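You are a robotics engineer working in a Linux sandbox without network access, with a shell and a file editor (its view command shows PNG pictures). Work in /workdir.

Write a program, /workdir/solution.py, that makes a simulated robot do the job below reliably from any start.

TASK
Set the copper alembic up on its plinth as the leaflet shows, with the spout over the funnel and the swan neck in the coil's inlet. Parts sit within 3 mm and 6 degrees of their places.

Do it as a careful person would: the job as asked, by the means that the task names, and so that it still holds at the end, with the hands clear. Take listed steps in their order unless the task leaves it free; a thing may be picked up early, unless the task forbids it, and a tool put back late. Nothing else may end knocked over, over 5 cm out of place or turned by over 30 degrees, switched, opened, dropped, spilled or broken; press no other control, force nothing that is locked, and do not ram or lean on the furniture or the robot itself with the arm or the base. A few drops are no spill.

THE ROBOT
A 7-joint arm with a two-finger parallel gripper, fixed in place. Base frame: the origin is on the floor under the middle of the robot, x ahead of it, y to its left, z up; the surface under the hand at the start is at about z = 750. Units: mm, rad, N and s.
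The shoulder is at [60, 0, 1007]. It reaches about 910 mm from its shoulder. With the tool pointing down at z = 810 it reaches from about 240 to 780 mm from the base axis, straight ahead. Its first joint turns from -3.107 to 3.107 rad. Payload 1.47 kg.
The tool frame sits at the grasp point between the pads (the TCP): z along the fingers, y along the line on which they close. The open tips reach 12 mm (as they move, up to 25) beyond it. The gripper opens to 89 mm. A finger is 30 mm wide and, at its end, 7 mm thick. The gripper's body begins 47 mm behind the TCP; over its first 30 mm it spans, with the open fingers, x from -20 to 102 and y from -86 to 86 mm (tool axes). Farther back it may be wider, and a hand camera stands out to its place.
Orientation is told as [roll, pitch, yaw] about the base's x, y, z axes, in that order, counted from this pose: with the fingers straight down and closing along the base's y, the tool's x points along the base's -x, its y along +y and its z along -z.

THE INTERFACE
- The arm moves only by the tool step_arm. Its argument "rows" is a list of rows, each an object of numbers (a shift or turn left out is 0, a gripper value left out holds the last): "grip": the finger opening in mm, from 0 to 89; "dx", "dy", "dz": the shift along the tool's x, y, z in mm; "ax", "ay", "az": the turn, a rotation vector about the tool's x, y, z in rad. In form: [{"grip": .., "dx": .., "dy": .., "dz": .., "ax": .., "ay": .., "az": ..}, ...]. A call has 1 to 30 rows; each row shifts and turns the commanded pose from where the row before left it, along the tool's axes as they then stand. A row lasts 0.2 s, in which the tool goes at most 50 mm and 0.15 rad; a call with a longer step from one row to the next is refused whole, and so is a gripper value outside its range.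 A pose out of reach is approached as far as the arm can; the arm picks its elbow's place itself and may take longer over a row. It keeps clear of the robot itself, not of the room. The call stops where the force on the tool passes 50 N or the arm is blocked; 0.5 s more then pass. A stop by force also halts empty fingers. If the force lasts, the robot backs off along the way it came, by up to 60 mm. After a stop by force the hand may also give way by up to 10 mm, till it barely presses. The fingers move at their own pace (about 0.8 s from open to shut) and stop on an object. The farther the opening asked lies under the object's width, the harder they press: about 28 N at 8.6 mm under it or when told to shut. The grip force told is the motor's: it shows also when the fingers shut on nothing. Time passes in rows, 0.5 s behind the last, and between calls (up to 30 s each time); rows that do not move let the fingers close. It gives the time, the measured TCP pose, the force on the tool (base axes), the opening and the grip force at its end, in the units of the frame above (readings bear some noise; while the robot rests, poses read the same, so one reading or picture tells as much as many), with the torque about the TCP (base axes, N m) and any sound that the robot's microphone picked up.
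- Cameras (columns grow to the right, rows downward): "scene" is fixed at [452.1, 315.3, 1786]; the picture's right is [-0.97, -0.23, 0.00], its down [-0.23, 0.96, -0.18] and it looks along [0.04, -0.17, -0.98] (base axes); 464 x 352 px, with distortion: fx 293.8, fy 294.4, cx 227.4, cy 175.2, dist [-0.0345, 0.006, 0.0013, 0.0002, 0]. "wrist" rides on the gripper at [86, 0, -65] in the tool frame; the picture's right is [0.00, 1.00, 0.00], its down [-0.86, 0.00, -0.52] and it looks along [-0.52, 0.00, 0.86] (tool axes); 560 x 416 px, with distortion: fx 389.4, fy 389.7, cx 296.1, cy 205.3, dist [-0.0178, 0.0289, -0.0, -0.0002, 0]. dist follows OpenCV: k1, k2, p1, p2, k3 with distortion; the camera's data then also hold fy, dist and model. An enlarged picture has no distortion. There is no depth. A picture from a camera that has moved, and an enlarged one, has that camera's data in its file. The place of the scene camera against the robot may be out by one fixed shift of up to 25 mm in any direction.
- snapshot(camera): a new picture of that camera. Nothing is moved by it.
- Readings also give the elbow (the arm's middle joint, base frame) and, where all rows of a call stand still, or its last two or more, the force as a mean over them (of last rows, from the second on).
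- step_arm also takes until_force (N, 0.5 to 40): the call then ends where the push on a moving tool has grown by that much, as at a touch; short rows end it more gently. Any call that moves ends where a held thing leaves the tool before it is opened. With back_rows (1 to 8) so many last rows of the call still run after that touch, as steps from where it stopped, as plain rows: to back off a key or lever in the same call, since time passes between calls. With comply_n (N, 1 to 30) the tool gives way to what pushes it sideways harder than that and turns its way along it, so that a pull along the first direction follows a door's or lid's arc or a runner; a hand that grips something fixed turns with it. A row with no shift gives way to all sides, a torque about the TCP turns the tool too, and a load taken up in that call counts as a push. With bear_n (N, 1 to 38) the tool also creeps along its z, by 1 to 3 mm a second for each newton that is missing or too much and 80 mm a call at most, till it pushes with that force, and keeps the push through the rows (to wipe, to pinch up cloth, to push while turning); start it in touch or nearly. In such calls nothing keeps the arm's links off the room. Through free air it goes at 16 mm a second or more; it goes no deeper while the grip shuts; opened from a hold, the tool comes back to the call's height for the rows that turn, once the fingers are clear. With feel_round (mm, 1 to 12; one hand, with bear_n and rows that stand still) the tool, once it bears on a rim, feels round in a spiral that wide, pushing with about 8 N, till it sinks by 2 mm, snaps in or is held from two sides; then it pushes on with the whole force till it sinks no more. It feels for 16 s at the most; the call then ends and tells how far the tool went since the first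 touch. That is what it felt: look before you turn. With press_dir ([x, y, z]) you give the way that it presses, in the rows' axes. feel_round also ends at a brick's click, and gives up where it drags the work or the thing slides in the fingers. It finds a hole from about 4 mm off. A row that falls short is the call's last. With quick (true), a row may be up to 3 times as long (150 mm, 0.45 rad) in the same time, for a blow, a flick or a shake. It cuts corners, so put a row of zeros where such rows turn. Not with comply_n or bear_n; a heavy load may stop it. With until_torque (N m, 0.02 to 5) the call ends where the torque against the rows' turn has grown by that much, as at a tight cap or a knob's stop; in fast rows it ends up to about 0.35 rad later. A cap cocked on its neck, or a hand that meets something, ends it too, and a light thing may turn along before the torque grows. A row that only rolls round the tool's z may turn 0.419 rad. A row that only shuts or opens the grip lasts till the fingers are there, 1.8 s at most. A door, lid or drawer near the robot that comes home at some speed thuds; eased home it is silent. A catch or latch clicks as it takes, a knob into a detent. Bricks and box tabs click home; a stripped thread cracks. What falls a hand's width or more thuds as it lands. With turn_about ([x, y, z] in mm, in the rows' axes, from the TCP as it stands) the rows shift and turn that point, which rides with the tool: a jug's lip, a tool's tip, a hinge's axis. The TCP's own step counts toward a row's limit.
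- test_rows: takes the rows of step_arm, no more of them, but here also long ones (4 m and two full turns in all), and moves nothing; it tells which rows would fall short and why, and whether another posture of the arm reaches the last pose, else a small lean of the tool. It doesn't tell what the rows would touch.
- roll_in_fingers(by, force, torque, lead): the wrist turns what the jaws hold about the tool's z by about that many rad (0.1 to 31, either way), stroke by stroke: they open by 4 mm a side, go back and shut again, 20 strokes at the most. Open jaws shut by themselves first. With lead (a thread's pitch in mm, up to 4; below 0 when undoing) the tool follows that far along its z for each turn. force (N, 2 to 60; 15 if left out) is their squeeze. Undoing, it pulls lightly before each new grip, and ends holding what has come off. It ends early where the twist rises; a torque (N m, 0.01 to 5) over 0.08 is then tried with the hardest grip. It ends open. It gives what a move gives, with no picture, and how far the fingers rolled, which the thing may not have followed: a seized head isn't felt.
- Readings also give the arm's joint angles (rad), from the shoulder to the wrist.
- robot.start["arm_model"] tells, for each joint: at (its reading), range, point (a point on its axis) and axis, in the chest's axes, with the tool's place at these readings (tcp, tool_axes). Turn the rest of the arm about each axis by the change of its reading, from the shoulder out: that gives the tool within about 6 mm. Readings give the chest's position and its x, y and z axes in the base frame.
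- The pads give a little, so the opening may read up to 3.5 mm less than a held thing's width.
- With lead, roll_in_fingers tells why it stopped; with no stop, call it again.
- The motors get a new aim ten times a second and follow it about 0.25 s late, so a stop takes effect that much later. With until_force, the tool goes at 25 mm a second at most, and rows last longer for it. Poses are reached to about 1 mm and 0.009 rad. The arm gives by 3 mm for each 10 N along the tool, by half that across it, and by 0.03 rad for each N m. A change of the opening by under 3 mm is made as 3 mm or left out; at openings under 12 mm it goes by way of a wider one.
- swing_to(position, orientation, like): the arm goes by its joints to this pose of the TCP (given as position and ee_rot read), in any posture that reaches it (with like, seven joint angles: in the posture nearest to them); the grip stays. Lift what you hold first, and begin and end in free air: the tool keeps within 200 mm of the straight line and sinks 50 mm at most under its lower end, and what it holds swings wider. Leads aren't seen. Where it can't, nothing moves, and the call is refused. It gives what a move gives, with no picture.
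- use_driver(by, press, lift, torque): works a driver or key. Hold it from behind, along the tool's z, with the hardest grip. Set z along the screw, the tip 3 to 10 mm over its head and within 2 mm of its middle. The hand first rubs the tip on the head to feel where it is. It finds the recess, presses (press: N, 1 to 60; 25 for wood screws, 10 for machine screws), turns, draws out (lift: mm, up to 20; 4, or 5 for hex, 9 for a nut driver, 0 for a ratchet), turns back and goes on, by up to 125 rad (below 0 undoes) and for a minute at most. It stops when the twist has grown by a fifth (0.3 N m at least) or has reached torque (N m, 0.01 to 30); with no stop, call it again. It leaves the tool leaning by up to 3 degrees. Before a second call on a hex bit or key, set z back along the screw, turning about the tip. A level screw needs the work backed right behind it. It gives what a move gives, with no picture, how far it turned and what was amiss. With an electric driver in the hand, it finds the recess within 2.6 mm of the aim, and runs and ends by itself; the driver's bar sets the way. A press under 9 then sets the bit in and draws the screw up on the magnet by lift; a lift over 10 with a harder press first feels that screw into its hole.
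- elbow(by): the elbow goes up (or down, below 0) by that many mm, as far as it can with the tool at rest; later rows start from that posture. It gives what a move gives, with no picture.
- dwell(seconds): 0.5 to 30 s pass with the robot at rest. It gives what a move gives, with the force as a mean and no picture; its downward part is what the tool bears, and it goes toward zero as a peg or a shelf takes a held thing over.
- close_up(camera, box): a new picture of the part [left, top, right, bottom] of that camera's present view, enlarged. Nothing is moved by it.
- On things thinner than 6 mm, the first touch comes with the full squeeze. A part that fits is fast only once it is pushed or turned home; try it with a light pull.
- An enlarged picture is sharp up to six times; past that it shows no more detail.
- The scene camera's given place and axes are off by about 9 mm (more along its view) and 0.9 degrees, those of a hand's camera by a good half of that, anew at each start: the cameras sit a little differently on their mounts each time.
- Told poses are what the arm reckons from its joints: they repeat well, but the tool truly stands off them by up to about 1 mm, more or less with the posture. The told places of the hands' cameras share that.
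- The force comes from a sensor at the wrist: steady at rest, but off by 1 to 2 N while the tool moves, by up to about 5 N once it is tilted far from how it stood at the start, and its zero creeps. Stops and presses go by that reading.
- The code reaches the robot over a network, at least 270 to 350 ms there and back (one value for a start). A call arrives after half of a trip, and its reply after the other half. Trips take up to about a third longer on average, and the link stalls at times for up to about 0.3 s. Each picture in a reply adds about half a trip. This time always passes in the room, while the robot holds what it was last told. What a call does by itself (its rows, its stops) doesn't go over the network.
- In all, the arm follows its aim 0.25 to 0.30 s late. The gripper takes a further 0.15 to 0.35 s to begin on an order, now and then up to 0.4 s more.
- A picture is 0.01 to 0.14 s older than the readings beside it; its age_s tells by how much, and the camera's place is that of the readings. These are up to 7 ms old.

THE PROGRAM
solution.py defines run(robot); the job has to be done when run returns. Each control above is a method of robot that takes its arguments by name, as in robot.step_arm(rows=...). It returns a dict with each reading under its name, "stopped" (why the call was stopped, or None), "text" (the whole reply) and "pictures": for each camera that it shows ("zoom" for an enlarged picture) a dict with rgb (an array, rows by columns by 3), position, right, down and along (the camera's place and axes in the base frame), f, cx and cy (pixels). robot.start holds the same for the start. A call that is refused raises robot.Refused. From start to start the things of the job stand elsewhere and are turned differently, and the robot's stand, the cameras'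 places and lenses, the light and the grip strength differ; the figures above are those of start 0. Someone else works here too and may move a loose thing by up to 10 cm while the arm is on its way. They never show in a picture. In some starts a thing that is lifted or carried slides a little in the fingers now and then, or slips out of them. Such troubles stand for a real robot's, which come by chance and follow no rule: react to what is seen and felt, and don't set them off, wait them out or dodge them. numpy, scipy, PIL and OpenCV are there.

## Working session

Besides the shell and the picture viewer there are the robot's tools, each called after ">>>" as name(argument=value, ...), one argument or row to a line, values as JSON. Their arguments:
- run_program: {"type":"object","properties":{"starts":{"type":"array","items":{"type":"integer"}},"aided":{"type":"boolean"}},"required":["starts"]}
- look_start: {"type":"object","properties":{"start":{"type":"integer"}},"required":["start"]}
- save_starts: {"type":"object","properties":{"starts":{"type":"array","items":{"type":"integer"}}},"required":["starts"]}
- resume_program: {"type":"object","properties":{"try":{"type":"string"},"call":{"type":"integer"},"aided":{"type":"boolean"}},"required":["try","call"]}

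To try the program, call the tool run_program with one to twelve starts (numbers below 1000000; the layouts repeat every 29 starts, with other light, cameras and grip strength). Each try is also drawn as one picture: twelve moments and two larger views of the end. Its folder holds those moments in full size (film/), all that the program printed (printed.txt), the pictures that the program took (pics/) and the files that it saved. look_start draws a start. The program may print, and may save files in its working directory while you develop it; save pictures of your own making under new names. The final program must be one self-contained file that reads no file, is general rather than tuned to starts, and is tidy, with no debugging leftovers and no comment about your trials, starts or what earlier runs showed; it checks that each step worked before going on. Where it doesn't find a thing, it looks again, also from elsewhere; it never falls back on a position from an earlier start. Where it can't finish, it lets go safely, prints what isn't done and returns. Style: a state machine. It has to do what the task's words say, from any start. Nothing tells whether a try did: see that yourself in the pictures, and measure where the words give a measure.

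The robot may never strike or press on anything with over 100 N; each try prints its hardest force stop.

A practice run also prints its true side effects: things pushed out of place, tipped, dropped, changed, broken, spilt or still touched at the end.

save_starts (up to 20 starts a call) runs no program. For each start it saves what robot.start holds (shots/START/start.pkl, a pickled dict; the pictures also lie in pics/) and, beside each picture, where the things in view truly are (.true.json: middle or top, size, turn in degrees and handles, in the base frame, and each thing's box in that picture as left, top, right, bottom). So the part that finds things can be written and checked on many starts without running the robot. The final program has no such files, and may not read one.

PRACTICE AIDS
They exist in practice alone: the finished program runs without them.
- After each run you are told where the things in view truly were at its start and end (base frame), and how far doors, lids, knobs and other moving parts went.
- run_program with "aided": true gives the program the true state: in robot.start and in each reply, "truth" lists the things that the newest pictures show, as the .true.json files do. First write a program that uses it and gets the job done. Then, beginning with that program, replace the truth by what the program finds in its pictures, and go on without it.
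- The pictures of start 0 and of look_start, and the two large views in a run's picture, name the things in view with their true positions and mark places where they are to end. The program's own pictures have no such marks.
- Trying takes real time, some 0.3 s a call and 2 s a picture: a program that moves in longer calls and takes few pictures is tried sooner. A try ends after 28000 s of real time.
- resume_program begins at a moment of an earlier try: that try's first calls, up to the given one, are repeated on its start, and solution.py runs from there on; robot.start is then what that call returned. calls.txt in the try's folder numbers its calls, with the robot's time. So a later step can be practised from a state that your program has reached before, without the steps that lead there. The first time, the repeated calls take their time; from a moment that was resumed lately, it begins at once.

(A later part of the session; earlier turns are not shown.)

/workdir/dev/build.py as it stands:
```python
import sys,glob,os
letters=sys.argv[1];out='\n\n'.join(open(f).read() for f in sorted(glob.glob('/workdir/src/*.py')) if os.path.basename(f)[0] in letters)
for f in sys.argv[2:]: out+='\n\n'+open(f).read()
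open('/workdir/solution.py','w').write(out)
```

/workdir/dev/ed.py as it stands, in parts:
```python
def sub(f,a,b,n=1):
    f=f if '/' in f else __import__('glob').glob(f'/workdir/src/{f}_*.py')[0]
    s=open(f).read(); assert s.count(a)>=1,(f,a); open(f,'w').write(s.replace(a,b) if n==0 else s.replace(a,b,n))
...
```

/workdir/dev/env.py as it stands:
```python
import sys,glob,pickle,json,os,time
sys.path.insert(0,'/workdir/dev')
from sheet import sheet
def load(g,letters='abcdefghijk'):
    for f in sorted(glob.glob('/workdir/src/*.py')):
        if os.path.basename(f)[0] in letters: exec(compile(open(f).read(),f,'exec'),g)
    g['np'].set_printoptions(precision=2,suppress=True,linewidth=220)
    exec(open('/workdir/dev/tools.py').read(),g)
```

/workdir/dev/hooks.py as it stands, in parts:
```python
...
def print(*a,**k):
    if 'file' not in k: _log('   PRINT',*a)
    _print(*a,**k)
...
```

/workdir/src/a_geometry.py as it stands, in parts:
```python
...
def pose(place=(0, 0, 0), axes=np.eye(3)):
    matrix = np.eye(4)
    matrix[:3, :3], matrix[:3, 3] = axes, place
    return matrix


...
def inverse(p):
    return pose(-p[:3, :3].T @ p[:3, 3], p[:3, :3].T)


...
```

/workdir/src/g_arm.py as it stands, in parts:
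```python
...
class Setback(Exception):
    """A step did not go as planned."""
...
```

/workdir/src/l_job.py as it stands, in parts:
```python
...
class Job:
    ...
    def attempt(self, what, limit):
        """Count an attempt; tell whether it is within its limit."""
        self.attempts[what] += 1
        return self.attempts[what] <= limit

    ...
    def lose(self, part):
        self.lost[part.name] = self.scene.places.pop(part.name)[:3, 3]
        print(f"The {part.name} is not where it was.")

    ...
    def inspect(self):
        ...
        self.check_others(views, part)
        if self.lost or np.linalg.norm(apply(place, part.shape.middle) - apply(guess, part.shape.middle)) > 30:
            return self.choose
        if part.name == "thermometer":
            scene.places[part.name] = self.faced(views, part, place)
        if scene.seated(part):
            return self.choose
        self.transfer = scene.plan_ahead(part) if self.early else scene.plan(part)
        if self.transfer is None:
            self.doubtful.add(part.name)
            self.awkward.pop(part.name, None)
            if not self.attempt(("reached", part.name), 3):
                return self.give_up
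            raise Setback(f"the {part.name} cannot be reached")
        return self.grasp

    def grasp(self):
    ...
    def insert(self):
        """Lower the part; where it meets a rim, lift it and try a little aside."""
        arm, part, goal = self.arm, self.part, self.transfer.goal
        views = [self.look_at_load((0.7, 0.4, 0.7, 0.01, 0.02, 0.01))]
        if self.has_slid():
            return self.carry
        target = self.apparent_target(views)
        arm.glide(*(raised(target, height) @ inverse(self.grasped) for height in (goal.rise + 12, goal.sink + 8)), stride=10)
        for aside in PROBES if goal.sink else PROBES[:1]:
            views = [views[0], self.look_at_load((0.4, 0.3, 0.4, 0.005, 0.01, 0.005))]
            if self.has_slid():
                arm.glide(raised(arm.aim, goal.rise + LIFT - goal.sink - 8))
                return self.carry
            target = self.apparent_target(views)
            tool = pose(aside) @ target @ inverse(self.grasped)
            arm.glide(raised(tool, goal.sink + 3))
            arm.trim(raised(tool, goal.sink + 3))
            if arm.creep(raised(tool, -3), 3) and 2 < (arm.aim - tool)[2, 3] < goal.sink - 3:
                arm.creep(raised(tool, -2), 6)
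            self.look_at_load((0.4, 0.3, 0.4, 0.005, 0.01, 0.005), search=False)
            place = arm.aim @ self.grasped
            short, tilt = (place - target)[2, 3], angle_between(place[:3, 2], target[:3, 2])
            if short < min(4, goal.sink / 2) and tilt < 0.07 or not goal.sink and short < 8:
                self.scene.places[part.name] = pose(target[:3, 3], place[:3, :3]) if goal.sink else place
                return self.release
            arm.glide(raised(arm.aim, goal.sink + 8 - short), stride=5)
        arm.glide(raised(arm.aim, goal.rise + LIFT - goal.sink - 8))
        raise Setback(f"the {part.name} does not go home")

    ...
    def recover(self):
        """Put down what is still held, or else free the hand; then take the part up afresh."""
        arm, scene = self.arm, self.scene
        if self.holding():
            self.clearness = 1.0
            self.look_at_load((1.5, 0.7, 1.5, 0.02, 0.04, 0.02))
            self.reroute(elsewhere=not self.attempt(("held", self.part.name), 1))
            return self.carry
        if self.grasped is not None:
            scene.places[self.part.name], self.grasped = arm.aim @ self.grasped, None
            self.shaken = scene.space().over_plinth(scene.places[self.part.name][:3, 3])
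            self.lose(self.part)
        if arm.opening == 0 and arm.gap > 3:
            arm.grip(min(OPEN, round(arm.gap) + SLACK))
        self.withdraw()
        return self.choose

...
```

```bash
cd /workdir && cat src/f_space.py src/g_arm.py
```

```text
# ------------------------------------------------------- room and free routes

TRAVEL_ROOM, LEAST_ROOM = 22.0, 7.0
WELL_INSIDE = (-335, -150, -np.inf), (330, np.inf, np.inf)


def sweep(start, end):
    """Tool poses along a straight line between two sets of joint angles."""
    count = 2 + int(np.abs(end - start) @ (70, 70, 0, 50, 25, 25, 10))
    return [tool_at(joints) for joints in np.linspace(start, end, count)]


def strides(poses, shift_unit, turn_unit):
    """The way along a chain of poses, counted in shifts or turns, whichever is more."""
    poses = np.array(poses)
    shifts = np.linalg.norm(np.diff(poses[:, :3, 3], axis=0), axis=1)
    turns = np.linalg.norm(np.diff(poses[:, :3, :3], axis=0), axis=(1, 2)) / np.sqrt(2)
    return np.r_[0, np.cumsum(np.maximum(shifts / shift_unit, turns / turn_unit) + 1e-9)]


def within(points, centre, radius):
    away = points - centre
    return points[np.einsum("ij,ij->i", away, away) < radius ** 2]


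class Space:
    """The room that the table, the bench beside it, the board and the given (shape, pose) pairs leave."""

    def __init__(self, board, things):
        self.board, self.things = board, [*things, (BENCH, board)]
        self.rim = apply(board, BOARD.edges(1000 * Z, 2.5)[:, :3])
        self.cloud = np.vstack([self.rim, *(apply(place, shape.skin) for shape, place in self.things)])
        self.tall = self.cloud[self.cloud[:, 2] > board[2, 3] + 15][::5]

    def around(self, centre):
        """The same room, known more finely close to a point and not at all beyond the hand's span."""
        local = copy.copy(self)
        fine = np.vstack([self.rim, *(apply(place, shape.fine_skin) for shape, place in self.things)])
        local.cloud = np.r_[within(fine, centre, 55), within(self.cloud, centre, 120),
                            within(self.cloud[::3], centre, 280)]
        return local

    def above_ground(self, points):
        local = apply(inverse(self.board), points)
        return np.minimum(BOARD.distance(local), local[..., 2] - TABLE_Z)

    def inward(self, points):
        """The shortest level shifts that bring points well inside the table's edges."""
        local = apply(inverse(self.board), points)
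        return (np.clip(local, *WELL_INSIDE) - local) @ self.board[:3, :3].T

    def over_plinth(self, points):
        """Whether what falls from points may land on the plinth or on what stands there."""
        return (np.abs(apply(inverse(self.board), points)[..., :2]) < (190, 100)).all(-1)

    def hazard(self, points):
        """How much harm a load would come to if it fell from points."""
        return np.linalg.norm(self.inward(points), axis=-1) / 12 + 2 * self.over_plinth(points)

    def hand_room(self, tool, gap):
        return hand(gap).room(apply(inverse(tool), self.cloud))

    def line_room(self, start, end):
        share = np.clip((self.tall - start) @ (end - start) / ((end - start) @ (end - start)), 0, 1)
        return np.linalg.norm(self.tall - start - share[:, None] * (end - start), axis=1).min(initial=200)

    def arm_room(self, links):
        return min(self.above_ground(links).min(), *map(self.line_room, links, links[1:])) - ARM_RADIUS

    def load_room(self, shape, place):
        points = within(self.cloud, apply(place, shape.middle), shape.radius + 50)
        return min(shape.distance(apply(inverse(place), points)).min(initial=50),
                   self.above_ground(apply(place, shape.skin)).min())

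    def room(self, tool, gap, load=None, links=None):
        """The least clearance of the robot and its load, a (shape, pose in the tool's frame) pair."""
        return min(self.hand_room(tool, gap), self.above_ground(apply(tool, hand(gap).corners)).min(),
                   self.arm_room(solve_arm(tool)[2][0] if links is None else links),
                   self.load_room(load[0], tool @ load[1]) if load else np.inf)

    def lift(self, tool, gap, load, height):
        """Tool poses that lift a load and, as far as there is room, draw it in from the table's edge."""
        foot, top = raised(tool, height - 20), raised(tool, height)
        inward = self.inward(apply(tool @ load[1], load[0].middle))
        least = min(LEAST_ROOM, self.room(foot, gap, load) - 1)
        for share, more, angle in itertools.product((1, 0.6), (0, 25), (0, -0.45, 0.45, -0.8, 0.8)):
            end = pose(share / np.cos(angle) * apply(turn(angle * Z), inward) + more * Z) @ top
            if solve_arm(end)[1][0] > 0.03 and all(self.room(blend(foot, end, at), gap, load) > least + 5 * at
                                                   for at in np.linspace(0.1, 1, 10)):
                return [tool, foot, end]
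        return [tool, top]

    def route(self, start, goal, gap, load=None):
        """A short and roomy chain of joint sweeps from one tool pose to another; empty if there is none."""
        ends = [(tool[:3, 3], self.room(tool, gap, load) - 2) for tool in (start, goal)]

        def length(a, b):
            leg = legs[a, b] = sweep(stops[a], stops[b])
            way, links, at, lack = strides(leg, 1, 1 / 170), solve_arm(leg)[2], 0, 0
            while at < way[-1]:
                k = np.searchsorted(way, at)
                need = min(TRAVEL_ROOM, *(room + 0.25 * np.linalg.norm(leg[k][:3, 3] - end) for end, room in ends))
                room = self.room(leg[k], gap, load, links[k])
                if room < min(need, LEAST_ROOM):
                    return np.inf
                lack = max(lack, need - room)
                at += max(room - 0.5 * need, 0.5 * LEAST_ROOM)
            hazard = self.hazard([apply(tool @ load[1], load[0].middle) for tool in leg]).mean() if load else 0
            return lengths[a, b] + 100 * lack + hazard * way[-1]

        stops, legs = waypoints(start, goal), {}
        places = np.array([tool_at(joints)[:3, 3] for joints in stops])
        lengths = (40 + np.linalg.norm(places - places[:, None], axis=-1)
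                   + 50 * np.linalg.norm(stops - stops[:, None], axis=-1))
        return [legs[pair] for pair in shortest_way(lengths, length)]


def shortest_way(lengths, measure):
    """The pairs of nodes on the shortest way from node 0 to node 1; none if there is no way.

    lengths holds lower bounds, and measure(a, b) gives a true length.
    """
    measured = set()
    while True:
        before, chain = dijkstra(lengths, indices=0, return_predecessors=True)[1], [1]
        while chain[0] > 0:
            chain.insert(0, before[chain[0]])
        pairs = list(itertools.pairwise(chain)) if chain[0] == 0 else []
        doubtful = [pair for pair in pairs if pair not in measured]
        if not doubtful:
            return pairs
        measured.add(doubtful[0])
        lengths[doubtful[0]] = measure(*doubtful[0])


def waypoints(start, goal):
    """Joint angles of two tool poses, then of raised and drawn-in poses round them."""
    ends = solve_arm([start, goal])[0]
    between = tool_at(ends.mean(0))
    stops = list(ends)
    for tool, pulls in ((start, (0, 120)), (goal, (0, 120)), (between, (0, 200))):
        inward = -unit(tool[:3, 3] * (1, 1, 0))
        for lift, pull in itertools.product((0, 45, 110, 200, 330), pulls):
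            joints, room, _ = solve_arm([pose(lift * Z + (pull + more) * inward) @ tool for more in range(0, 200, 25)])
            if (lift or pull) and room.max() > 0:
                stops.append(joints[np.argmax(room > 0)])
    return np.array(stops)
# ------------------------------------------------------------------ the robot


class Setback(Exception):
    """A step did not go as planned."""


class NoWay(Setback):
    """The arm has no free way to a pose."""


class Arm:
    """The robot's controls, with the pose that it was last told and its camera's true seat."""

    def __init__(self, robot):
        self.robot, self.reading = robot, robot.start
        self.aim, self.opening, self.laden = tool_of(robot.start), OPEN, False
        self.mount, self.camera_offsets = np.eye(4), []

    @property
    def gap(self):
        return self.reading["finger_gap"]

    def swing(self, tool):
        """Go by the joints to a pose, in the posture that solve_arm gives."""
        angles = Rotation.from_matrix(tool[:3, :3] @ TOOL_AT_REST).as_euler("xyz")
        self.reading = self.robot.swing_to(position=tool[:3, 3].tolist(), orientation=angles.tolist(),
                                           like=solve_arm(tool)[0][0].tolist())
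        self.aim = tool_of(self.reading)

    def step(self, poses, **options):
        """Go through the poses, a row each; tell whether the last one was reached."""
        rows = rows_along([self.aim, *poses])
        for first in range(0, len(rows), 30):
            self.reading = self.robot.step_arm(rows=rows[first:first + 30], **options)
            if self.reading["stopped"]:
                self.aim = tool_of(self.reading)
                self.laden = self.laden and "left the tool" not in self.reading["stopped"]
                return False
        self.aim = poses[-1]
        return True

    def follow(self, legs, stride=45.0):
        """Run along chains of poses, easing in and out of each."""
        poses = []
        for leg in legs:
            way = strides(leg, stride, 0.135)
            count = int(way[-1]) + 3
            speeds = np.minimum(1, np.minimum(np.arange(count) + 1, np.arange(count, 0, -1)) / 3)
            for at in np.interp(np.cumsum(speeds) / speeds.sum() * way[-1], way, np.arange(len(leg))):
                k = min(int(at), len(leg) - 2)
                poses.append(blend(leg[k], leg[k + 1], at - k))
        if not self.step(poses):
            raise Setback(f"the arm stopped: {self.reading['stopped']}")

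    def glide(self, *tools, stride=15.0):
        """Move in straight lines."""
        self.follow(list(itertools.pairwise([self.aim, *tools])), stride)

    def feel(self, tool, force, stride=1.0):
        """Move slowly to a pose; tell whether something was touched on the way."""
        count = int(np.linalg.norm(tool[:3, 3] - self.aim[:3, 3]) / stride) + 1
        return not self.step([blend(self.aim, tool, (k + 1) / count) for k in range(count)], until_force=force)

    def trim(self, tool):
        """Take up the play that leaves the tool beside a pose."""
        for _ in range(3):
            self.aim = tool_of(self.reading)
            if np.hypot(*(self.aim - tool)[:2, 3]) > 0.35:
                self.step([tool])

    def creep(self, tool, force):
        """Feel along a line in stages, each of which makes up for the drift of the last."""
        start, count = self.aim, int(np.linalg.norm((tool - self.aim)[:3, 3]) / 12) + 1
        for k in range(count):
            if self.feel(blend(start, tool, (k + 1) / count), force):
                return True
            self.aim = tool_of(self.reading)
        return False

    def grip(self, opening):
        if opening != self.opening:
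            self.opening, self.laden = opening, opening == 0
            self.reading = self.robot.step_arm(rows=[{"grip": float(opening)}])

    def view(self, picture):
        view = View(picture)
        view.told[:3, 3] -= np.mean(self.camera_offsets, axis=0)
        view.pose = view.told @ self.mount
        view.screens = [(hand(round(self.gap)), inverse(CAMERA @ self.mount))]
        return view

    def look(self):
        """A picture from the hand; its camera's place also tells the tool's pose most steadily."""
        picture = self.robot.snapshot(camera="wrist")["pictures"]["wrist"]
        self.camera_offsets.append(picture["position"] - (tool_of(self.reading) @ CAMERA)[:3, 3])
        view = self.view(picture)
        self.aim = view.told @ inverse(CAMERA)
        return view


def vantages(target, distance, lean, roll):
    """Reachable tool poses whose camera looks at a point, the nearest to a wish first.

    The fingers lean away from the robot; without a roll the camera is on their far side.
    """
    bearing, wishes = np.arctan2(target[1], target[0]), []
    for more, aside, twist in itertools.product(np.arange(-4, 7) * 0.15, (0, -0.3, 0.3), (0, -0.4, 0.4, -0.8, 0.8)):
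        tool = (turn(bearing * Z) @ turn(aside * X) @ turn((np.pi - lean - more) * Y)
                @ turn((np.pi + roll + twist) * Z))
        wishes.append((abs(more) + abs(aside) + 0.6 * abs(twist),
                       pose(target - apply(tool @ CAMERA, distance * Z)) @ tool))
    tools = np.array([tool for _, tool in sorted(wishes, key=lambda wish: wish[0])])
    return tools[solve_arm(tools)[1] > 0.05]
```

```bash
cd /workdir && cat dev/ed.py dev/t_plan.py dev/hooks.py dev/drops.py dev/sum.sh dev/dl.sh
```

```text
def sub(f,a,b,n=1):
    f=f if '/' in f else __import__('glob').glob(f'/workdir/src/{f}_*.py')[0]
    s=open(f).read(); assert s.count(a)>=1,(f,a); open(f,'w').write(s.replace(a,b) if n==0 else s.replace(a,b,n))
def between(f,a,b,new):
    """replace from the start of a up to (not including) b"""
    f=f if '/' in f else __import__('glob').glob(f'/workdir/src/{f}_*.py')[0]
    s=open(f).read(); i=s.index(a); j=s.index(b,i+1) if b else len(s); open(f,'w').write(s[:i]+new+s[j:])
import sys; sys.path.insert(0,'/workdir/dev')
from env import *; load(globals(),'abcdefghijk')
L=pickle.load(open('dev/layouts.pkl','rb'))
def lean(t): return int(round(np.degrees(angle_between(t[:3,2],-Z))))
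for k in [int(a) for a in sys.argv[1:]] or L:
    board,places=L[k];line=[];t0=time.time()
    S=Scene(board,board);S.places=dict(places);S.leaflet=board@shift(150,200,TABLE_Z)
    worry={}
    for part in S.to_do():
        t=S.when_due(part).plan(part)
        c=np.inf if t is None else t.cost
        if c>EASY_COST: worry[part.name]=c
    line.append(f"[{time.time()-t0:.0f}s "+str({n[:4]:round(float(c),1) for n,c in worry.items()})+']')
    for it in range(25):
        if not S.to_do(): break
        t=None
        for n,c in list(worry.items()):
            if PARTS[n] is S.to_do()[0]: del worry[n];continue
            e=S.plan_ahead(PARTS[n])
            if e: del worry[n]
            if e and e.cost<c-.7: t=e;part=PARTS[n];line.append('EARLY');break
        if t is None: part=S.to_do()[0];t=S.plan(part)
        n=part.name
        if t is None: line.append(f"{n[:4]} NONE");S.places[n]=S.seat(part);continue
        S.places[n]=t.target
        if t.cost>4.4 or not S.seated(part) or n=='thermometer': line.append(f"{n[:4]} {t.cost:.1f} w{t.width:.0f} {lean(t.source@t.hold)}>{lean(t.target@t.hold)}"+('' if S.seated(part) else ' holder' if t.goal.sink else ' mat'))
    print(k,round(board[0,3]),f"{time.time()-t0:.0f}s",'|'.join(line),flush=True)
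# ---- development hooks (never part of the final program)
import time as _time, pickle as _pickle, os as _os, traceback as _tb, sys as _sys
np.set_printoptions(precision=2, suppress=True, linewidth=220)
_LOG=open('log.txt','w'); _T0=_time.process_time(); _N=[0]; _JOB=[None]; _VIEWS=[]; _FITS=[]
def _log(*a):
    j=_JOB[0]; t=j.arm.reading['time_s'] if j else 0
    _LOG.write(f"{t:6.1f} #{_N[0]} "+' '.join(map(str,a))+'\n');_LOG.flush()
def _name(shape):
    for n,p in PARTS.items():
        if p.shape is shape: return n
    return {id(PLINTH):'plinth',id(HOLDERS):'holders',id(LEAFLET):'leaflet'}.get(id(shape),'?')
_look=Arm.look
def _look2(self):
    v=_look(self); v.number=len(_VIEWS); _VIEWS.append(v); return v
_NAMES={'spirit burner':'burner','copper boiler':'boiler','copper column':'column','petal sieve':'sieve','onion helmet':'helmet','cooler pedestal':'pedestal','receiver phial':'phial','phial funnel':'funnel','cooling bucket':'bucket','cooling coil':'coil','swan neck pipe':'swan neck','dial thermometer':'thermometer'}
_TRUE={}
def _truth(r):
    t=r.get('truth') or []
    if isinstance(t,dict): t=[x for v in t.values() for x in v]
    j=_JOB[0]
    for x in t:
        n=_NAMES.get(x['name'],x['name']);c=np.array(x.get('centre') or x.get('top'),float)
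        mine=j and j.part and j.part.name==n and j.grasped is not None
        if n in _TRUE and not mine and not _TRUE[n][3] and (np.linalg.norm(c-_TRUE[n][0])>2.5 or abs((x.get('tilt') or 0)-_TRUE[n][2])>4):
            _log(f"   MOVED {n} {_TRUE[n][0]} y{_TRUE[n][1]} t{_TRUE[n][2]} -> {c} y{x.get('yaw')} t{x.get('tilt')} (last seen {_TRUE[n][4]:.0f}) tcp{np.array(j.arm.reading['position'])}")
        _TRUE[n]=(c,x.get('yaw'),x.get('tilt') or 0,mine,j.arm.reading['time_s'] if j else 0)
class _Spy:
    def __init__(s,robot): s.r=robot; s.n=0; _truth(robot.start)
    def __getattr__(s,k):
        f=getattr(s.r,k)
        if k in('start','Refused'): return f
        def call(**a):
            r=f(**a); s.n+=1; _N[0]=s.n
            if k=='snapshot': _truth(r)
            for w in ('thud','click','crack','sound'):
                if w in r['text']: _log('   SOUND',r['text'][max(0,r['text'].index(w)-60):][:160].replace('\n',' | ')); break
            return r
        return call
def _terr(n,pl):
    if n not in _TRUE or pl is None: return ''
    c,y,t=_TRUE[n][:3]
    return f"truth{c} y{y} t{t} err{apply(pl,PARTS[n].shape.middle)-c} myyaw{np.degrees(np.arctan2(pl[1,0],pl[0,0])):.0f} mytilt{np.degrees(angle_between(pl[:3,2],Z)):.0f}"
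_print=print
def print(*a,**k):
    if 'file' not in k: _log('   PRINT',*a)
    _print(*a,**k)
_tc=tick_contrast
def tick_contrast(v,d):
    r=_tc(v,d);_log(f"   ticks v{v.number} {1000*r:.1f} cos {facing(d,v.pose[:3,3]):.2f}");return r
_find=Survey.find
def _find2(self,parts):
    r=_find(self,parts);_log('   found',[v.number for v in self.views],[(s.part.name,round(float(s.score),2),'?'*s.doubtful) for s in r] if len(parts)>1 else [(s.part.name,round(float(s.score),2),s.middle,_terr(s.part.name,s.place)) for s in r]);return r
Survey.find=_find2
Arm.look=_look2
_fit=fit_pose
def fit_pose(views,shape,guess,leeway,blurs,spacing=1.5,others=(),about=None):
    place,fit=_fit(views,shape,guess,leeway,blurs,spacing,others,about)
    f=_sys._getframe(1); chain=[]
    while f and len(chain)<4: chain.append(f.f_code.co_name); f=f.f_back
    if not {'judge','<lambda>','spot_plinth'}&set(chain) and spacing!=3.0:
        k=len(_FITS)
        _FITS.append(dict(chain=chain,name=_name(shape),guess=guess,place=place,leeway=leeway,blurs=blurs,about=about,support=fit.support,
            views=[(v.number,v.pose,[(_name(s) if isinstance(s,Shape) else float(2*s.blocks[0,0,1]),p) for s,p in v.screens]) for v in views],others=[(_name(s),p) for s,p in others]))
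        _log(f"   fit{k} {[c for c in chain if c not in('refit','fitted','<listcomp>')][0]:16s}{_name(shape):11s} v{[v.number for v in views]} sup {fit.support:.2f} n {fit.count:4.0f} d{fit.values[:3]} r{np.degrees(fit.values[3:])}")
    return place,fit
_feel=Arm.feel
def _feel2(self,tool,force,stride=1.0):
    f0=np.array(self.reading['ft_force']);t0=np.array(self.reading['torque'])
    r=_feel(self,tool,force,stride)
    _log(f"   feel touched={r} left{tool_of(self.reading)[:3,3]-tool[:3,3]} df{np.array(self.reading['ft_force'])-f0} {'' if not r or 'as much as was asked' in self.reading['stopped'] else self.reading['stopped']}")
    return r
Arm.feel=_feel2
_step=Arm.step
def _step2(self,poses,**o):
    r=_step(self,poses,**o)
    if not r and not o: _log('   STOP',self.reading['text'][:400])
    return r
Arm.step=_step2
_grip=Arm.grip
def _grip2(self,o):
    before=self.opening;z=self.reading['position'][2];_grip(self,o)
    if o==0 or before==0: _log(f"   grip {o} gap {self.gap} force {self.reading['gripper_force']} f{np.array(self.reading['ft_force'])} dz {self.reading['position'][2]-z:.1f} q{np.array(self.reading['joint angles'])}")
Arm.grip=_grip2
_sw=Arm.swing
def _sw2(self,tool):
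    t0=self.reading['time_s'];q0=np.array(self.reading['joint angles']);_sw(self,tool);q=np.array(self.reading['joint angles'])
    dq=q-solve_arm(tool)[0][0];e=self.aim[:3,3]-tool[:3,3]
    if _VERBOSE or np.abs(dq).max()>.15 or np.linalg.norm(e)>3 or self.reading['stopped']: _log(f"   swing {self.reading['time_s']-t0:.1f}s move {np.abs(q-q0).max():.2f} dq{dq} e{e} {self.reading['stopped']}")
Arm.swing=_sw2
_VERBOSE=False
_lal=Job.look_at_load; _INH=[None]
def _lal2(self,leeway,**k):
    try: return _lal(self,leeway,**k)
    finally:
        n=self.part.name
        if n in _TRUE and self.grasped is not None:
            c,y,t=_TRUE[n][:3];pl=self.arm.aim@self.grasped;loc=apply(inverse(self.arm.aim),c)
            e=apply(inverse(self.arm.aim),apply(pl,self.part.shape.middle))-loc;mt=np.degrees(angle_between(pl[:3,2],Z))
            if _INH[0] and _INH[0][0] is self.transfer.source and np.linalg.norm(loc-_INH[0][1])>2: _log(f"   SLID {n} in tool frame {loc-_INH[0][1]} down={-self.arm.aim[2,:3]} gap {self.arm.gap} truth{c} t{t}")
            _INH[0]=(self.transfer.source,loc)
            if np.linalg.norm(e)>2.2 or abs(mt-t)>2: _log(f"   LOADERR {n} e(tool){e} tilt mine {mt:.1f} true {t}")
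Job.look_at_load=_lal2
_fg=fit_group
def fit_group(views,things,about,others):
    m,fit=_fg(views,things,about,others);k=len(_FITS)
    _FITS.append(dict(chain=['group'],name=[_name(s) for s,_ in things],place=[m@p for _,p in things],guess=[p for _,p in things],about=about,support=fit.support,
            views=[(v.number,v.pose,[(_name(s) if isinstance(s,Shape) else float(2*s.blocks[0,0,1]),p) for s,p in v.screens]) for v in views],others=[(_name(s),p) for s,p in others]))
    _log(f"   fit{k} group {len(things)} v{[v.number for v in views]} sup {fit.support:.2f} n {fit.count:4.0f} d{fit.values[:3]} r{np.degrees(fit.values[3]):.2f} sd{fit.spread[:3]}")
    return m,fit
def _wrap(name):
    fn=getattr(Job,name)
    def state(self,*a):
        _JOB[0]=self; name=='choose' or _log(name.upper(),self.part.name if self.part else '')
        try: r=fn(self,*a)
        except Exception as e:
            _log('   !!',repr(e)); raise
        t=self.transfer
        if r and r.__name__=='grasp':
            lean=lambda p:round(np.degrees(angle_between((p@t.hold)[:3,2],-Z)))
            _log(f"   plan cost {t.cost:.1f} w{t.width} lean {lean(t.source)}>{lean(t.target)} src{t.source[:3,3]} tilt {np.degrees(angle_between(t.source[:3,2],Z)):.0f} dst{t.target[:3,3]} tcp{t.hold[:3,3]}")
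        if name=='inspect': _log('   seen',_terr(self.part.name,self.scene.places.get(self.part.name)))
        if name=='check':
            p=self.part;pl=self.scene.places.get(p.name)
            if pl is not None: _log(f"   placed off{apply(inverse(self.scene.seat(p)),pl[:3,3])} misfit{np.array(misfit(p,pl,self.scene.seat(p)))*(1,1,57.3)}",_terr(p.name,pl))
        if name=='survey':
            _log('   mount',self.arm.mount[:3,3],'plinth',self.scene.plinth[:3,3],'missing',[n for n in PARTS if n not in self.scene.places],self.awkward)
        return r
    state.__name__=name; setattr(Job,name,state)
for _n in 'find_plinth survey search choose inspect grasp carry insert release check recover set_down review finish give_up'.split():
    if hasattr(Job,_n): _wrap(_n)
_run=run
def run(robot):
    try: _run(_Spy(robot))
    except Exception:
        _log(_tb.format_exc()); _print(_tb.format_exc()[-150:])
    j=_JOB[0]
    _pickle.dump(dict(views=[(cv2.imencode('.jpg',v.rgb,[cv2.IMWRITE_JPEG_QUALITY,97])[1],v.f,v.centre,v.told) for v in _VIEWS],fits=_FITS,mount=j.arm.mount,
        scene=j.scene and (j.scene.board,j.scene.plinth,j.scene.leaflet,j.scene.places)),open('out.pkl','wb'))
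    _log('END cpu',round(_time.process_time()-_T0))
    if _TRUE and j.scene:
        pc,py=_TRUE['walnut plinth'][:2];P=pose((pc[0],pc[1],773))@turn(np.radians(py)*Z);out=[]
        for n,p in PARTS.items():
            c,y,t=_TRUE[n][:3];m=p.shape.middle*(0,0,1) if p.folds>1 or n in('coil','thermometer') else p.shape.middle
            d=np.linalg.norm(c-apply(P@p.seat,m));a=0 if p.folds==24 else (y-py+180/p.folds)%(360/p.folds)-180/p.folds
            out.append(f"{n[:4]} {d:.1f}"+(f"/{a:.0f}" if p.folds<24 else '')+(f" t{t}" if t>1 else ''))
        _log('FINAL',' '.join(out))
# ---- development only: open the fingers in mid-carry to practise the recovery
_RNG=[None]; _DROPPED=Counter(); _DROP_PARTS=None; _P_LIFT=0.35
_step3=Arm.step
def _step4(self,poses,**o):
    j=_JOB[0]
    f=_sys._getframe(1); chain=[]
    while f and len(chain)<6: chain.append(f.f_code.co_name); f=f.f_back
    if _RNG[0] is None: _RNG[0]=np.random.default_rng(int(abs(sum(self.robot.start['position']))*1000)+_SEED)
    rng=_RNG[0]
    if j and j.grasped is not None and not o and _DROPPED[j.part.name]<_DROP_COUNT and (_DROP_PARTS is None or j.part.name in _DROP_PARTS) and ('carry' in chain or 'grasp' in chain and rng.random()<_P_LIFT):
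        _DROPPED[j.part.name]+=1
        k=int(rng.integers(max(1,len(poses)-3) if 'grasp' in chain else 1,len(poses)+1))
        rows=rows_along([self.aim,*poses])[:k+2]; rows+=[{'dx':0.}]*(k+2-len(rows))
        rows[k-1]=dict(rows[k-1],grip=float(min(89,self.gap+7)))
        for first in range(0,len(rows),30): self.reading=self.robot.step_arm(rows=rows[first:first+30])
        self.aim=tool_of(self.reading);self.laden=False
        _log(f"   DROP {j.part.name} in {'lift' if 'grasp' in chain else 'carry'} row {k}/{len(poses)} at board {apply(inverse(j.scene.board),(poses[min(k,len(poses)-1)]@j.grasped)[:3,3]).round()} gap {self.gap}")
        self.reading=self.robot.step_arm(rows=[{'grip':0.}]); self.reading['stopped']='the held thing left the tool'
        return False
    return _step3(self,poses,**o)
Arm.step=_step4
_SEED=0;_DROP_COUNT=1
#!/bin/sh
# sh dev/sum.sh RUNNO
for d in /workdir/runs/$1_start*; do echo "== $(basename $d)"; grep "DROP\|MOVED\|SOUND\|PRINT\|SLID\|LOADERR\|FINAL\|STOP\|Error" $d/log.txt | grep -v "alembic is set" | cut -c1-${2:-190} | head -${3:-14}; done
#!/bin/sh
# sh dev/dl.sh RUNGLOB : the story of drops
for d in /workdir/runs/$1*; do echo "== $(basename $d)"; grep "DROP\|seen \|found\|plan cost\|MOVED\|PRINT\|FINAL\|Error\|STOP" $d/log.txt | grep -v "left the tool\|not where it was" | sed 's/truth//;s/  */ /g;s/np.float64//g' | cut -c1-${2:-170} | tail -${3:-40}; done
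```

```bash
cd /workdir && cat src/h_board.py src/i_survey.py
```

```text
# ---------------------------------------------------------- finding the board

TABLE_HEIGHT = 750.0


def ground_grid(frame, low, high, cell, z):
    """The points of a level grid in a frame, as rows (y) by columns (x)."""
    xs, ys = np.meshgrid(np.arange(low[0], high[0], cell), np.arange(low[1], high[1], cell))
    return apply(frame, np.stack([xs, ys, np.full_like(xs, z)], -1))


def greenness(rgb):
    logs = np.log(rgb.astype(np.float32) + 6)
    return logs[..., 1] - logs[..., 0]


def spot_plinth(view):
    """The plinth's pose from one picture, as a dark slab on the green mat, or None."""
    cell, frame = 3.0, shift(*view.pose[:2, 3], TABLE_HEIGHT - TABLE_Z)
    green, best = np.clip(greenness(view.rgb), -0.3, 0.3), (-np.inf, None)
    stamp = np.full((51, 111), 1 / (51 * 111 - 33 * 93), np.float32)
    stamp[9:-9, 9:-9] = -1 / (33 * 93)
    for angle in np.arange(0, np.pi, 0.06):
        grid = ground_grid(frame @ turn(angle * Z), (-650, -650), (650, 650), cell, 0)
        pixels = view.project(grid)
        score = cv2.filter2D(sample(green, pixels) * view.covers(pixels), -1, stamp)
        if score.max() > best[0]:
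            best = score.max(), pose(grid.reshape(-1, 3)[score.argmax()]) @ turn(angle * Z)
    fits = [fit_pose([view], PLINTH, best[1] @ turn(flip * Z), (8, 8, 6, 0.01, 0.01, 0.04), (5, 3, 1.5, 1), 3.0)
            for flip in (0, np.pi)]
    place, fit = max(fits, key=lambda found: found[1].support)
    return place if best[0] > 0.3 and fit.support > 0.4 else None


def calibrate(views, guess):
    """The camera's seat on its mount and the poses of the board and the plinth."""
    def solution(values):
        plinth = guess @ nudge(values[6:12])
        return nudge(values[:6]), plinth @ nudge([*values[12:14], 0, 0, 0, values[14]]), plinth

    def poses_of(values):
        mount, board, plinth = solution(values)
        return [(view.told @ mount, plinth if shape is PLINTH else board) for view, shape in pairs]

    pairs = list(itertools.product(views, (PLINTH, MAT_SHEET, HOLDERS)))
    leeway = (4, 4, 7, 0.01, 0.01, 0.01, 8, 8, 4, 0.002, 0.002, 0.02, 1, 1, 0.005)
    fit = fit_edges(pairs, poses_of, leeway, (7, 4, 2.5, 1.5, 0.8, 0.5, 0.4), 4.0)
    return *solution(fit.values), fit
# ---------------------------------------------------------- finding the parts

# Each material's colours against the mat's, as middle and spread of the
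# logarithms of green, red over green and green over blue.
PALETTE = (
    (MAT, (-0.1, 0.0, 0.0), (0.3, 0.035, 0.035)),
    (TABLE, (0.1, 0.235, 0.03), (0.25, 0.03, 0.035)),
    (BEECH, (-0.05, 0.31, 0.2), (0.25, 0.045, 0.05)),
    (WALNUT, (-0.45, 0.37, 0.08), (0.15, 0.03, 0.045)),
    (COPPER, (-0.6, 0.62, 0.38), (0.4, 0.17, 0.13)),
    (COPPER, (-1.3, 1.1, 0.7), (0.5, 0.3, 0.3)),
    (BRASS, (-0.05, 0.32, 0.52), (0.35, 0.07, 0.2)),
    (IRON, (-0.95, 0.12, -0.07), (0.3, 0.05, 0.05)),
    (STEEL, (0.0, 0.135, -0.07), (0.28, 0.04, 0.035)),
    (AMBER, (-0.8, 0.42, 0.07), (0.35, 0.17, 0.08)),
    (PAPER, (0.0, 0.15, 0.03), (0.25, 0.035, 0.035)))


@dataclass
class Sighting:
    part: Part
    place: np.ndarray
    score: float
    doubtful: bool = False

    @cached_property
    def middle(self):
        return apply(self.place, self.part.shape.skin.mean(0))


def tints_of(view):
    logs = np.log(cv2.GaussianBlur(view.rgb, (0, 0), 0.8).astype(np.float32) + 6)
    return np.stack([logs[..., 1], logs[..., 0] - logs[..., 1], logs[..., 1] - logs[..., 2]], -1)


def mat_tint(views, board):
    """The mat's colour in the pictures."""
    grid = ground_grid(board, (-360, -205), (360, 110), 6, MAT_Z)
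    mat = np.vstack([sample(tints_of(view), view.project(grid))[view.covers(view.project(grid))] for view in views])
    return np.median(mat[mat[:, 1] < np.percentile(mat[:, 1], 10) + 0.05], axis=0)


def materials(view, mat):
    """How likely each pixel is to show each material."""
    tints = tints_of(view) - mat
    odds = np.zeros((10, *tints.shape[:2]), np.float32)
    for material, middle, spread in PALETTE:
        misfit = (((tints - np.float32(middle)) / np.float32(spread)) ** 2).sum(-1)
        odds[material] += (1 + misfit / 8) ** -5.5 / np.prod(spread)
    return odds / odds.sum(0)


def blot(size, pixels, radius):
    """A mask that joins dense points into their silhouette."""
    mask = np.zeros(size[::-1], np.uint8)
    columns, rows = np.round(pixels[((pixels >= 0) & (pixels < np.subtract(size, 1))).all(1)]).astype(int).T
    mask[rows, columns] = 1
    return cv2.morphologyEx(mask, cv2.MORPH_CLOSE, disc(radius))


def cut(image, corner, size):
    """A window of an image, which may reach beyond it."""
    return cv2.warpAffine(image, np.float32([[1, 0, -corner[0]], [0, 1, -corner[1]]]), tuple(map(int, size)),
                          flags=cv2.INTER_NEAREST)


def disc(radius):
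    return cv2.getStructuringElement(cv2.MORPH_ELLIPSE, (2 * round(radius) + 1,) * 2)


def resting_tilts(part):
    """The tilts about its x axis at which a part is looked for."""
    return np.radians([0, 90, -90] if part.flat else [0, 68, 90, 112, 180] + [-68, -90, -112] * (part.folds == 1))


def settled(board, shape, place):
    """The pose, raised or lowered till the shape touches the table, the board or the plinth."""
    points = apply(inverse(board) @ place, shape.skin)
    ground = np.where(BOARD.distance(points * (1, 1, 0) + (TABLE_Z + 4) * Z) < 0, MAT_Z, TABLE_Z)
    ground[(np.abs(points[:, :2]) < PLINTH.solids[0].half[:2]).all(1)] = 0
    return pose((ground - points[:, 2]).max() * Z) @ place


class Survey:
    """Pictures of the board, and the search for things in them."""

    CELL, LOW, HIGH = 2.5, (-500, -300), (480, 380)

    def __init__(self, views, board, mat):
        self.views, self.board = views, board
        self.materials = [materials(view, mat) for view in views]
        self.seen = []
        for view, odds in zip(views, self.materials):
            pixels = np.stack(np.meshgrid(*(np.arange(0, n, 4) + 2 for n in view.size)), -1)
            fingers = view.screened(view.pose[:3, 3] + 300 * view.rays(pixels).reshape(-1, 3))
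            fingers = cv2.dilate(fingers.reshape(pixels.shape[:2]).astype(np.uint8), disc(1))
            grey = (sample(cv2.blur(odds[[STEEL, PAPER, IRON]].sum(0), (5, 5)), pixels) > 0.4).astype(np.uint8)
            floor = cv2.morphologyEx(grey, cv2.MORPH_OPEN, disc(12 * view.f / (view.pose[2, 3] - TABLE_HEIGHT)))
            self.seen.append(1 - cv2.resize((fingers | floor).astype(np.float32), tuple(view.size)))
        self.explain(BENCH, board)

    @staticmethod
    def silhouette(view, shape, place):
        """A shape's mask in a picture: its corner, the mask and the pixels per mm."""
        scale = view.f / np.linalg.norm(apply(place, shape.middle) - view.pose[:3, 3])
        pixels = view.project(apply(place, shape.skin))
        low = np.floor(np.clip(pixels.min(0), -view.size, view.size) - 10 * scale).astype(int)
        high = np.clip(pixels.max(0) + 10 * scale, low + 2, 2 * view.size).astype(int)
        return low, blot(high - low, pixels - low, shape.grain * scale), scale

    def explain(self, shape, place, margin=2.0):
        """Take a thing as known, so that it is not mistaken for another."""
        for view, seen in zip(self.views, self.seen):
            corner, mask, scale = self.silhouette(view, shape, place)
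            seen *= 1 - cut(cv2.dilate(mask, disc(margin * scale)), -corner, view.size)

    def chart(self, colours, z, masked=True):
        """A level map of how likely the given materials are, over all pictures."""
        grid, total, weight = ground_grid(self.board, self.LOW, self.HIGH, self.CELL, z), 0, 0.3
        for view, odds, seen in zip(self.views, self.materials, self.seen):
            pixels = view.project(grid)
            shown = view.covers(pixels) * (sample(seen, pixels) if masked else 1)
            total, weight = total + shown * sample(odds[colours].sum(0), pixels), weight + shown
        return (total / weight).astype(np.float32), grid

    def stamp(self, points):
        """A filter that answers to the points' outline seen from above."""
        half = int(np.abs(points[:, :2]).max() / self.CELL) + 8
        inside = blot((2 * half + 1,) * 2, points[:, :2] / self.CELL + half, 2)
        around = cv2.dilate(inside, disc(6)) - cv2.dilate(inside, disc(1))
        return (inside / inside.sum() - around / around.sum()).astype(np.float32)

    def guesses(self, part, tilt, count):
        """Likely poses of a part that rests at a tilt."""
        headings = [0.0] if part.folds > 1 and not np.sin(tilt).round(2) else np.arange(24) * np.pi / 12
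        turns = [turn(angle * Z) @ turn(tilt * X) @ pose(-part.shape.skin.mean(0)) for angle in headings]
        chart, grid = self.chart(part.colours, MAT_Z - apply(turns[0], part.shape.skin)[:, 2].min())
        scores = np.array([cv2.filter2D(chart, -1, self.stamp(apply(turned, part.shape.skin)),
                                        borderType=cv2.BORDER_CONSTANT) for turned in turns])
        best = scores.max(0)
        for _ in range(count):
            row, column = np.unravel_index(best.argmax(), best.shape)
            if best[row, column] < 0.1:
                return
            cv2.circle(best, (int(column), int(row)), round(28 / self.CELL), 0, -1)
            local, here = apply(inverse(self.board), grid[row, column]), scores[:, row, column]
            outward = local * (1, 1, 0) - np.clip(local, (-345, -190, 0), (345, 95, 0))
            leans = [np.eye(4)]
            if 8 < np.linalg.norm(outward) < 55:
                leans.append(turn(0.28 * np.cross(Z, unit(outward))))
            crests = np.flatnonzero((here >= np.roll(here, 1)) & (here >= np.roll(here, -1)))
            crests = crests[np.argsort(-here[crests])][:3]
            for k, lean in itertools.product({*crests, (crests[0] + 12) % len(turns)}, leans):
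                yield settled(self.board, part.shape, self.board @ pose(local) @ lean @ turns[k])

    def likeness(self, part, place, slides):
        """How well a part's silhouettes cover the pixels of its colours, for each of a grid of slides."""
        middle, common, either = apply(place, part.shape.middle), 0 * slides[..., 0], 1.0
        for view, odds, seen in zip(self.views, self.materials, self.seen):
            if view.covers(view.project(middle)):
                corner, mask, scale = self.silhouette(view, part.shape, place)
                pad = int(2 * slides.max() * scale) + 1
                window = corner - pad, np.add(mask.shape[::-1], 2 * pad)
                shown = cut(seen, *window)
                likely = shown * sum(cut(odds[colour], *window) for colour in part.colours)
                moves = view.project(middle + slides) - view.project(middle) + pad
                inside, around, area = (
                    sample(cv2.matchTemplate(image, stamp.astype(np.float32), cv2.TM_CCORR), moves)
                    for image, stamp in ((likely, mask), (likely, cv2.dilate(mask, disc(7 * scale)) - mask),
                                         (shown, mask)))
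                common, either = common + inside, either + area + around + 0.03 * mask.sum()
        return (common / either).ravel()

    def align(self, part, place, views=()):
        """Slide a part to where it best covers its colours, and lies on the edges of any given pictures."""
        slides = ground_grid(np.eye(4), (-12, -12), (12.1, 12.1), 1.5, 0)
        scores, slides = self.likeness(part, place, slides), slides.reshape(-1, 3)
        if views:
            scores = scores * sum(edginess(view, part.shape, place, slides) for view in views)
        return Sighting(part, pose(slides[scores.argmax()]) @ place, scores.max())

    def spin(self, part, place):
        """Turn a part about its axis till each of its solids lies on its own colour."""
        places = place @ np.array([turn(angle * Z) for angle in np.arange(72) * np.pi / 36])
        scores = np.zeros(len(places))
        for solid in part.shape.solids:
            points = np.array([apply(turned, solid.skin(6.0)) for turned in places])
            for view, odds, seen in zip(self.views, self.materials, self.seen):
                pixels = view.project(points)
                scores += ((sample(odds[solid.colour], pixels) - 0.3) * sample(seen, pixels) * view.covers(pixels)).mean(1)
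        return places[scores.argmax()]

    def judge(self, rough):
        """Fit a sighting to the pictures' edges and score it by edges and colours."""
        part, place = rough.part, rough.place
        if part.folds == 1 and not part.flat and place[2, 2] > 0.8:
            place = self.spin(part, place)
        views = [view for view in self.views
                 if view.covers(view.project(rough.middle), 10) and not view.screened(rough.middle[None])[0]]
        views = sorted(views, key=lambda view: np.linalg.norm(view.pose[:3, 3] - rough.middle))[:4]
        place = self.align(part, place, views).place
        place, fit = fit_pose(views, part.shape, place, (2.5, 2.5, 2, 0.1, 0.1, 0.15), (2.2, 1.4, 0.8), 2.5)
        odds = 1 - 0.06 * (1 - rough.place[2, 2])
        return Sighting(part, place, odds * np.sqrt(fit.support * max(0, *self.likeness(part, place, np.zeros((1, 1, 3))))))

    def spots(self, parts):
        """For each spot where something lies, the best sighting of each part that it may be."""
        rough = [self.align(part, guess) for part in parts for tilt in resting_tilts(part)
                 for guess in self.guesses(part, tilt, 2 + sum(other.colours[0] in part.colours for other in parts))]
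        rough.sort(key=lambda sighting: -sighting.score)
        while rough and rough[0].score > 0.27:
            near = [np.linalg.norm(sighting.middle - rough[0].middle) < 28 for sighting in rough]
            here, spot = list(itertools.compress(rough, near)), {}
            rough = [sighting for sighting, taken in zip(rough, near) if not taken]
            for part in parts:
                likely = [sighting for sighting in here
                          if sighting.part is part and sighting.score > 0.7 * here[0].score]
                upright = [sighting for sighting in likely if sighting.place[2, 2] > 0.9]
                fallen = [sighting for sighting in likely if sighting.place[2, 2] <= 0.9
                          and sighting.score > 0.9 * likely[0].score]
                if likely:
                    best, *rivals = sorted(map(self.judge, upright[:3] + fallen[:4]), key=lambda s: -s.score)
                    best.doubtful = any(rival.score > 0.9 * best.score and rival.place[:3, 2] @ best.place[:3, 2] < 0.8
                                        for rival in rivals)
                    spot[part.name] = best
            yield spot

    def leaflet(self):
        """The leaflet's pose, from where its foot ends the table's bare wood."""
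        chart, grid = self.chart([STEEL, PAPER], TABLE_Z, masked=False)
        bare = self.chart([TABLE], TABLE_Z, masked=False)[0]
        best, half = (-np.inf, None), 100
        cells = (np.stack(np.meshgrid(*[np.arange(-half, half + 1)] * 2, [0]), -1)[:, :, 0]) * self.CELL
        for angle in np.arange(-0.6, 0.61, 0.03):
            x, y, _ = np.moveaxis(apply(turn(-angle * Z), cells), -1, 0)
            inside = (np.abs(x) < 210) & (y > 0) & (y < 20)
            around = (np.abs(x) < 250) & (np.abs(y) < 20) & ~inside
            score = cv2.filter2D(chart - bare, -1, (inside / inside.sum() - around / around.sum()).astype(np.float32),
                                 borderType=cv2.BORDER_CONSTANT)
            score[apply(inverse(self.board), grid)[..., 1] < 120] = -1
            if score.max() > best[0]:
                best = score.max(), pose(grid.reshape(-1, 3)[score.argmax()], self.board[:3, :3]) @ turn(angle * Z)
        leeway = (8, 8, 0.1, 1e-3, 1e-3, 0.03)
        return fit_pose(self.views, LEAFLET, best[1], leeway, (12, 8, 5, 3, 1.5), 6.0)[0]

    def find(self, parts):
        """Sightings of those of the parts that the pictures show, each on a spot of its own."""
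        spots = list(self.spots(parts))
        scores = np.array([[spot[part.name].score if part.name in spot else 0 for spot in spots] for part in parts])
        return [spots[k][parts[row].name]
                for row, k in zip(*linear_sum_assignment(np.maximum(scores, 0.33), maximize=True))
                if scores[row, k] > 0.36]
```

```bash
cd /workdir && cat > /tmp/e9.py <<'EOF'
import sys; sys.path.insert(0,'/workdir/dev')
from ed import *
sub('l','''        if self.transfer is None:
            self.doubtful.add(part.name)
            self.awkward.pop(part.name, None)
            if not self.attempt(("reached", part.name), 3):
                return self.give_up
            raise Setback(f"the {part.name} cannot be reached")
        return self.grasp
''','''        return self.grasp if self.transfer else self.make_room

    def make_room(self):
        """Where a part cannot be reached, have what is in the way put aside, and look at the part anew."""
        part = self.part
        print(f"The {part.name} cannot be reached as it lies.")
        self.doubtful.add(part.name)
        self.awkward.pop(part.name, None)
        blocker = not self.early and self.scene.blocker(part)
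        if blocker:
            self.awkward[blocker.name] = np.inf
        return self.choose if self.early or self.attempt(("reached", part.name), 3) else self.give_up
''')
sub('l','''                self.scene.places[part.name] = pose(target[:3, 3], place[:3, :3]) if goal.sink else place
''','''                settling = goal.final.places[0] @ inverse(goal.places[0])
                self.scene.places[part.name] = pose(target[:3, 3], place[:3, :3]) if goal.sink else settling @ place
''')
sub('l','''            self.lose(self.part)
        if arm.opening''','''            self.doubtful.add(self.part.name)
            self.lose(self.part)
        if arm.opening''')
sub('/workdir/dev/hooks.py',"recover set_down review","recover make_room review")
sub('/workdir/dev/t_plan.py',"S.places[n]=t.target","S.places[n]=t.goal.final.places[0]@inverse(t.goal.places[0])@t.target")
EOF
python /tmp/e9.py && python dev/build.py abcdefghijkl dev/hooks.py && (OMP_NUM_THREADS=1 timeout 560 python dev/t_plan.py 0 1 2 3 4 5 6 7 8 9 10 11 12 13 14 > /tmp/p1.txt 2>&1 & OMP_NUM_THREADS=1 timeout 560 python dev/t_plan.py 15 16 17 18 19 20 21 22 23 24 25 26 27 28 > /tmp/p2.txt 2>&1; wait; cat /tmp/p1.txt /tmp/p2.txt)
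```

```text
0 653 29s [19s {'ther': 10.7}]|burn 4.4 w40 0>0|siev 4.4 w12 0>0|ther 10.7 w28 19>70 holder|ther 4.2 w28 10>10
1 554 32s [19s {}]|burn 4.4 w40 0>0|siev 4.5 w12 10>10|ther 4.8 w28 20>20
2 752 26s [13s {'helm': inf, 'ther': 20.6}]|EARLY|helm 8.3 w57 30>30 mat|burn 4.8 w40 13>20|siev 4.7 w12 13>30|ther 20.6 w28 2>2 mat|ther 14.9 w28 20>70 holder|ther 8.8 w28 0>0 holder|ther 4.3 w28 20>20
3 604 29s [18s {'ther': 10.8}]|burn 5.2 w40 30>30|ther 10.8 w28 32>60 holder|ther 4.1 w28 0>0
4 703 27s [12s {'ther': 10.9}]|burn 4.7 w40 10>30|siev 4.7 w12 9>30|helm 4.7 w57 25>40|ther 10.9 w28 20>70 holder|ther 4.4 w28 10>10
5 553 32s [15s {'ther': 10.3}]|burn 4.5 w40 10>10|siev 4.5 w12 0>0|ther 10.3 w28 30>60 holder|ther 4.1 w28 10>10
6 605 31s [13s {'helm': 9.2, 'ther': 10.6}]|burn 4.7 w40 10>30|helm 9.2 w57 13>17 mat|helm 4.6 w57 32>90|ther 10.6 w28 29>60 holder|ther 4.1 w28 0>0
7 703 25s [13s {'ther': 10.8}]|burn 4.4 w40 0>0|siev 4.7 w12 4>20|helm 5.0 w57 35>50|ther 10.8 w28 29>60 holder|ther 4.3 w28 10>10
8 604 31s [13s {'ther': 17.4}]|burn 4.7 w40 10>10|siev 4.7 w12 26>40|ther 17.4 w28 40>40 mat|ther 10.2 w28 30>60 holder|ther 4.1 w28 0>0
9 603 41s [14s {'ther': 10.7}]|burn 4.5 w40 10>10|siev 4.8 w12 22>30|ther 10.7 w28 30>60 holder|ther 4.1 w28 0>0
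10 603 30s [15s {'ther': 10.3}]|burn 4.6 w40 14>20|siev 4.7 w12 27>40|ther 10.3 w28 20>70 holder|ther 4.1 w28 0>0
11 553 26s [13s {'ther': 11.5}]|burn 4.5 w40 10>10|siev 4.7 w12 36>50|ther 11.5 w28 10>80 holder|ther 4.1 w28 10>10
12 603 27s [13s {'ther': 16.2}]|burn 4.5 w40 10>10|siev 4.7 w12 20>20|funn 5.1 w32 2>70|ther 16.2 w28 2>2 mat|ther 10.1 w28 30>60 holder|ther 4.1 w28 0>0
13 553 28s [15s {'ther': 16.9}]|EARLY|ther 10.9 w28 50>40 holder|burn 4.5 w40 10>10|siev 4.7 w12 33>40|ther 4.1 w28 10>10
14 604 44s [19s {'helm': 9.4, 'ther': 10.9}]|siev 4.5 w12 10>10|helm 9.4 w57 26>26 mat|helm 4.6 w57 42>80|ther 10.9 w28 21>70 holder|ther 4.1 w28 0>0
15 704 35s [21s {'helm': 6.2, 'ther': 10.2}]|siev 4.6 w12 10>10|helm 6.2 w18 70>70|ther 10.2 w28 29>60 holder|ther 4.3 w28 10>10
16 653 24s [13s {'ther': 10.8}]|burn 4.4 w40 0>0|siev 4.7 w12 9>30|ther 10.8 w28 30>60 holder|ther 4.1 w28 0>0
17 603 27s [14s {'ther': 11.9}]|burn 4.7 w40 14>30|siev 4.5 w12 10>10|ther 11.9 w28 10>80 holder|ther 4.1 w28 0>0
18 604 31s [11s {'ther': 10.3}]|burn 4.8 w40 21>20|siev 4.5 w12 10>10|funn 5.4 w32 32>40|ther 10.3 w28 32>60 holder|ther 4.1 w28 0>0
19 603 25s [13s {}]|ther 4.4 w28 30>30
20 554 37s [16s {'ther': 10.7}]|burn 4.6 w40 20>20|siev 4.4 w12 0>0|ther 10.7 w28 30>60 holder|ther 4.1 w28 10>10
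21 653 22s [9s {'ther': 10.4}]|burn 5.4 w40 27>50|siev 4.5 w12 0>0|ther 10.4 w28 30>60 holder|ther 4.2 w28 10>10
22 654 43s [17s {'ther': 10.2}]|burn 4.5 w40 10>10|siev 4.6 w12 15>30|ther 10.2 w28 30>60 holder|ther 4.1 w28 0>0
23 462 33s [14s {'ther': 10.6}]|burn 4.5 w40 10>10|siev 4.4 w12 0>0|ther 10.6 w28 30>60 holder|ther 4.1 w28 0>0
24 703 26s [12s {'ther': 10.6}]|burn 4.7 w40 16>30|siev 4.7 w12 13>30|ther 10.6 w28 30>60 holder|ther 4.3 w28 10>10
25 653 23s [11s {'funn': 6.1, 'ther': 12.6}]|burn 4.5 w40 10>10|funn 6.1 w32 4>70|ther 12.6 w28 12>80 holder|ther 4.1 w28 0>0
26 603 29s [14s {'colu': 8.7, 'ther': 11.2}]|burn 4.6 w40 10>10|colu 8.7 w49 30>30 mat|siev 4.7 w12 13>30|ther 11.2 w28 32>70 holder|ther 4.1 w28 0>0
27 391 34s [17s {'ther': 16.4}]|burn 4.5 w40 10>10|siev 4.6 w12 10>10|ther 16.4 w28 1>1 mat|ther 10.2 w28 30>60 holder|ther 4.1 w28 10>10
28 654 27s [12s {'ther': 16.3}]|burn 4.4 w40 0>0|siev 4.5 w12 0>0|ther 16.3 w28 0>0 mat|ther 10.1 w28 30>60 holder|ther 4.2 w28 0>0
```

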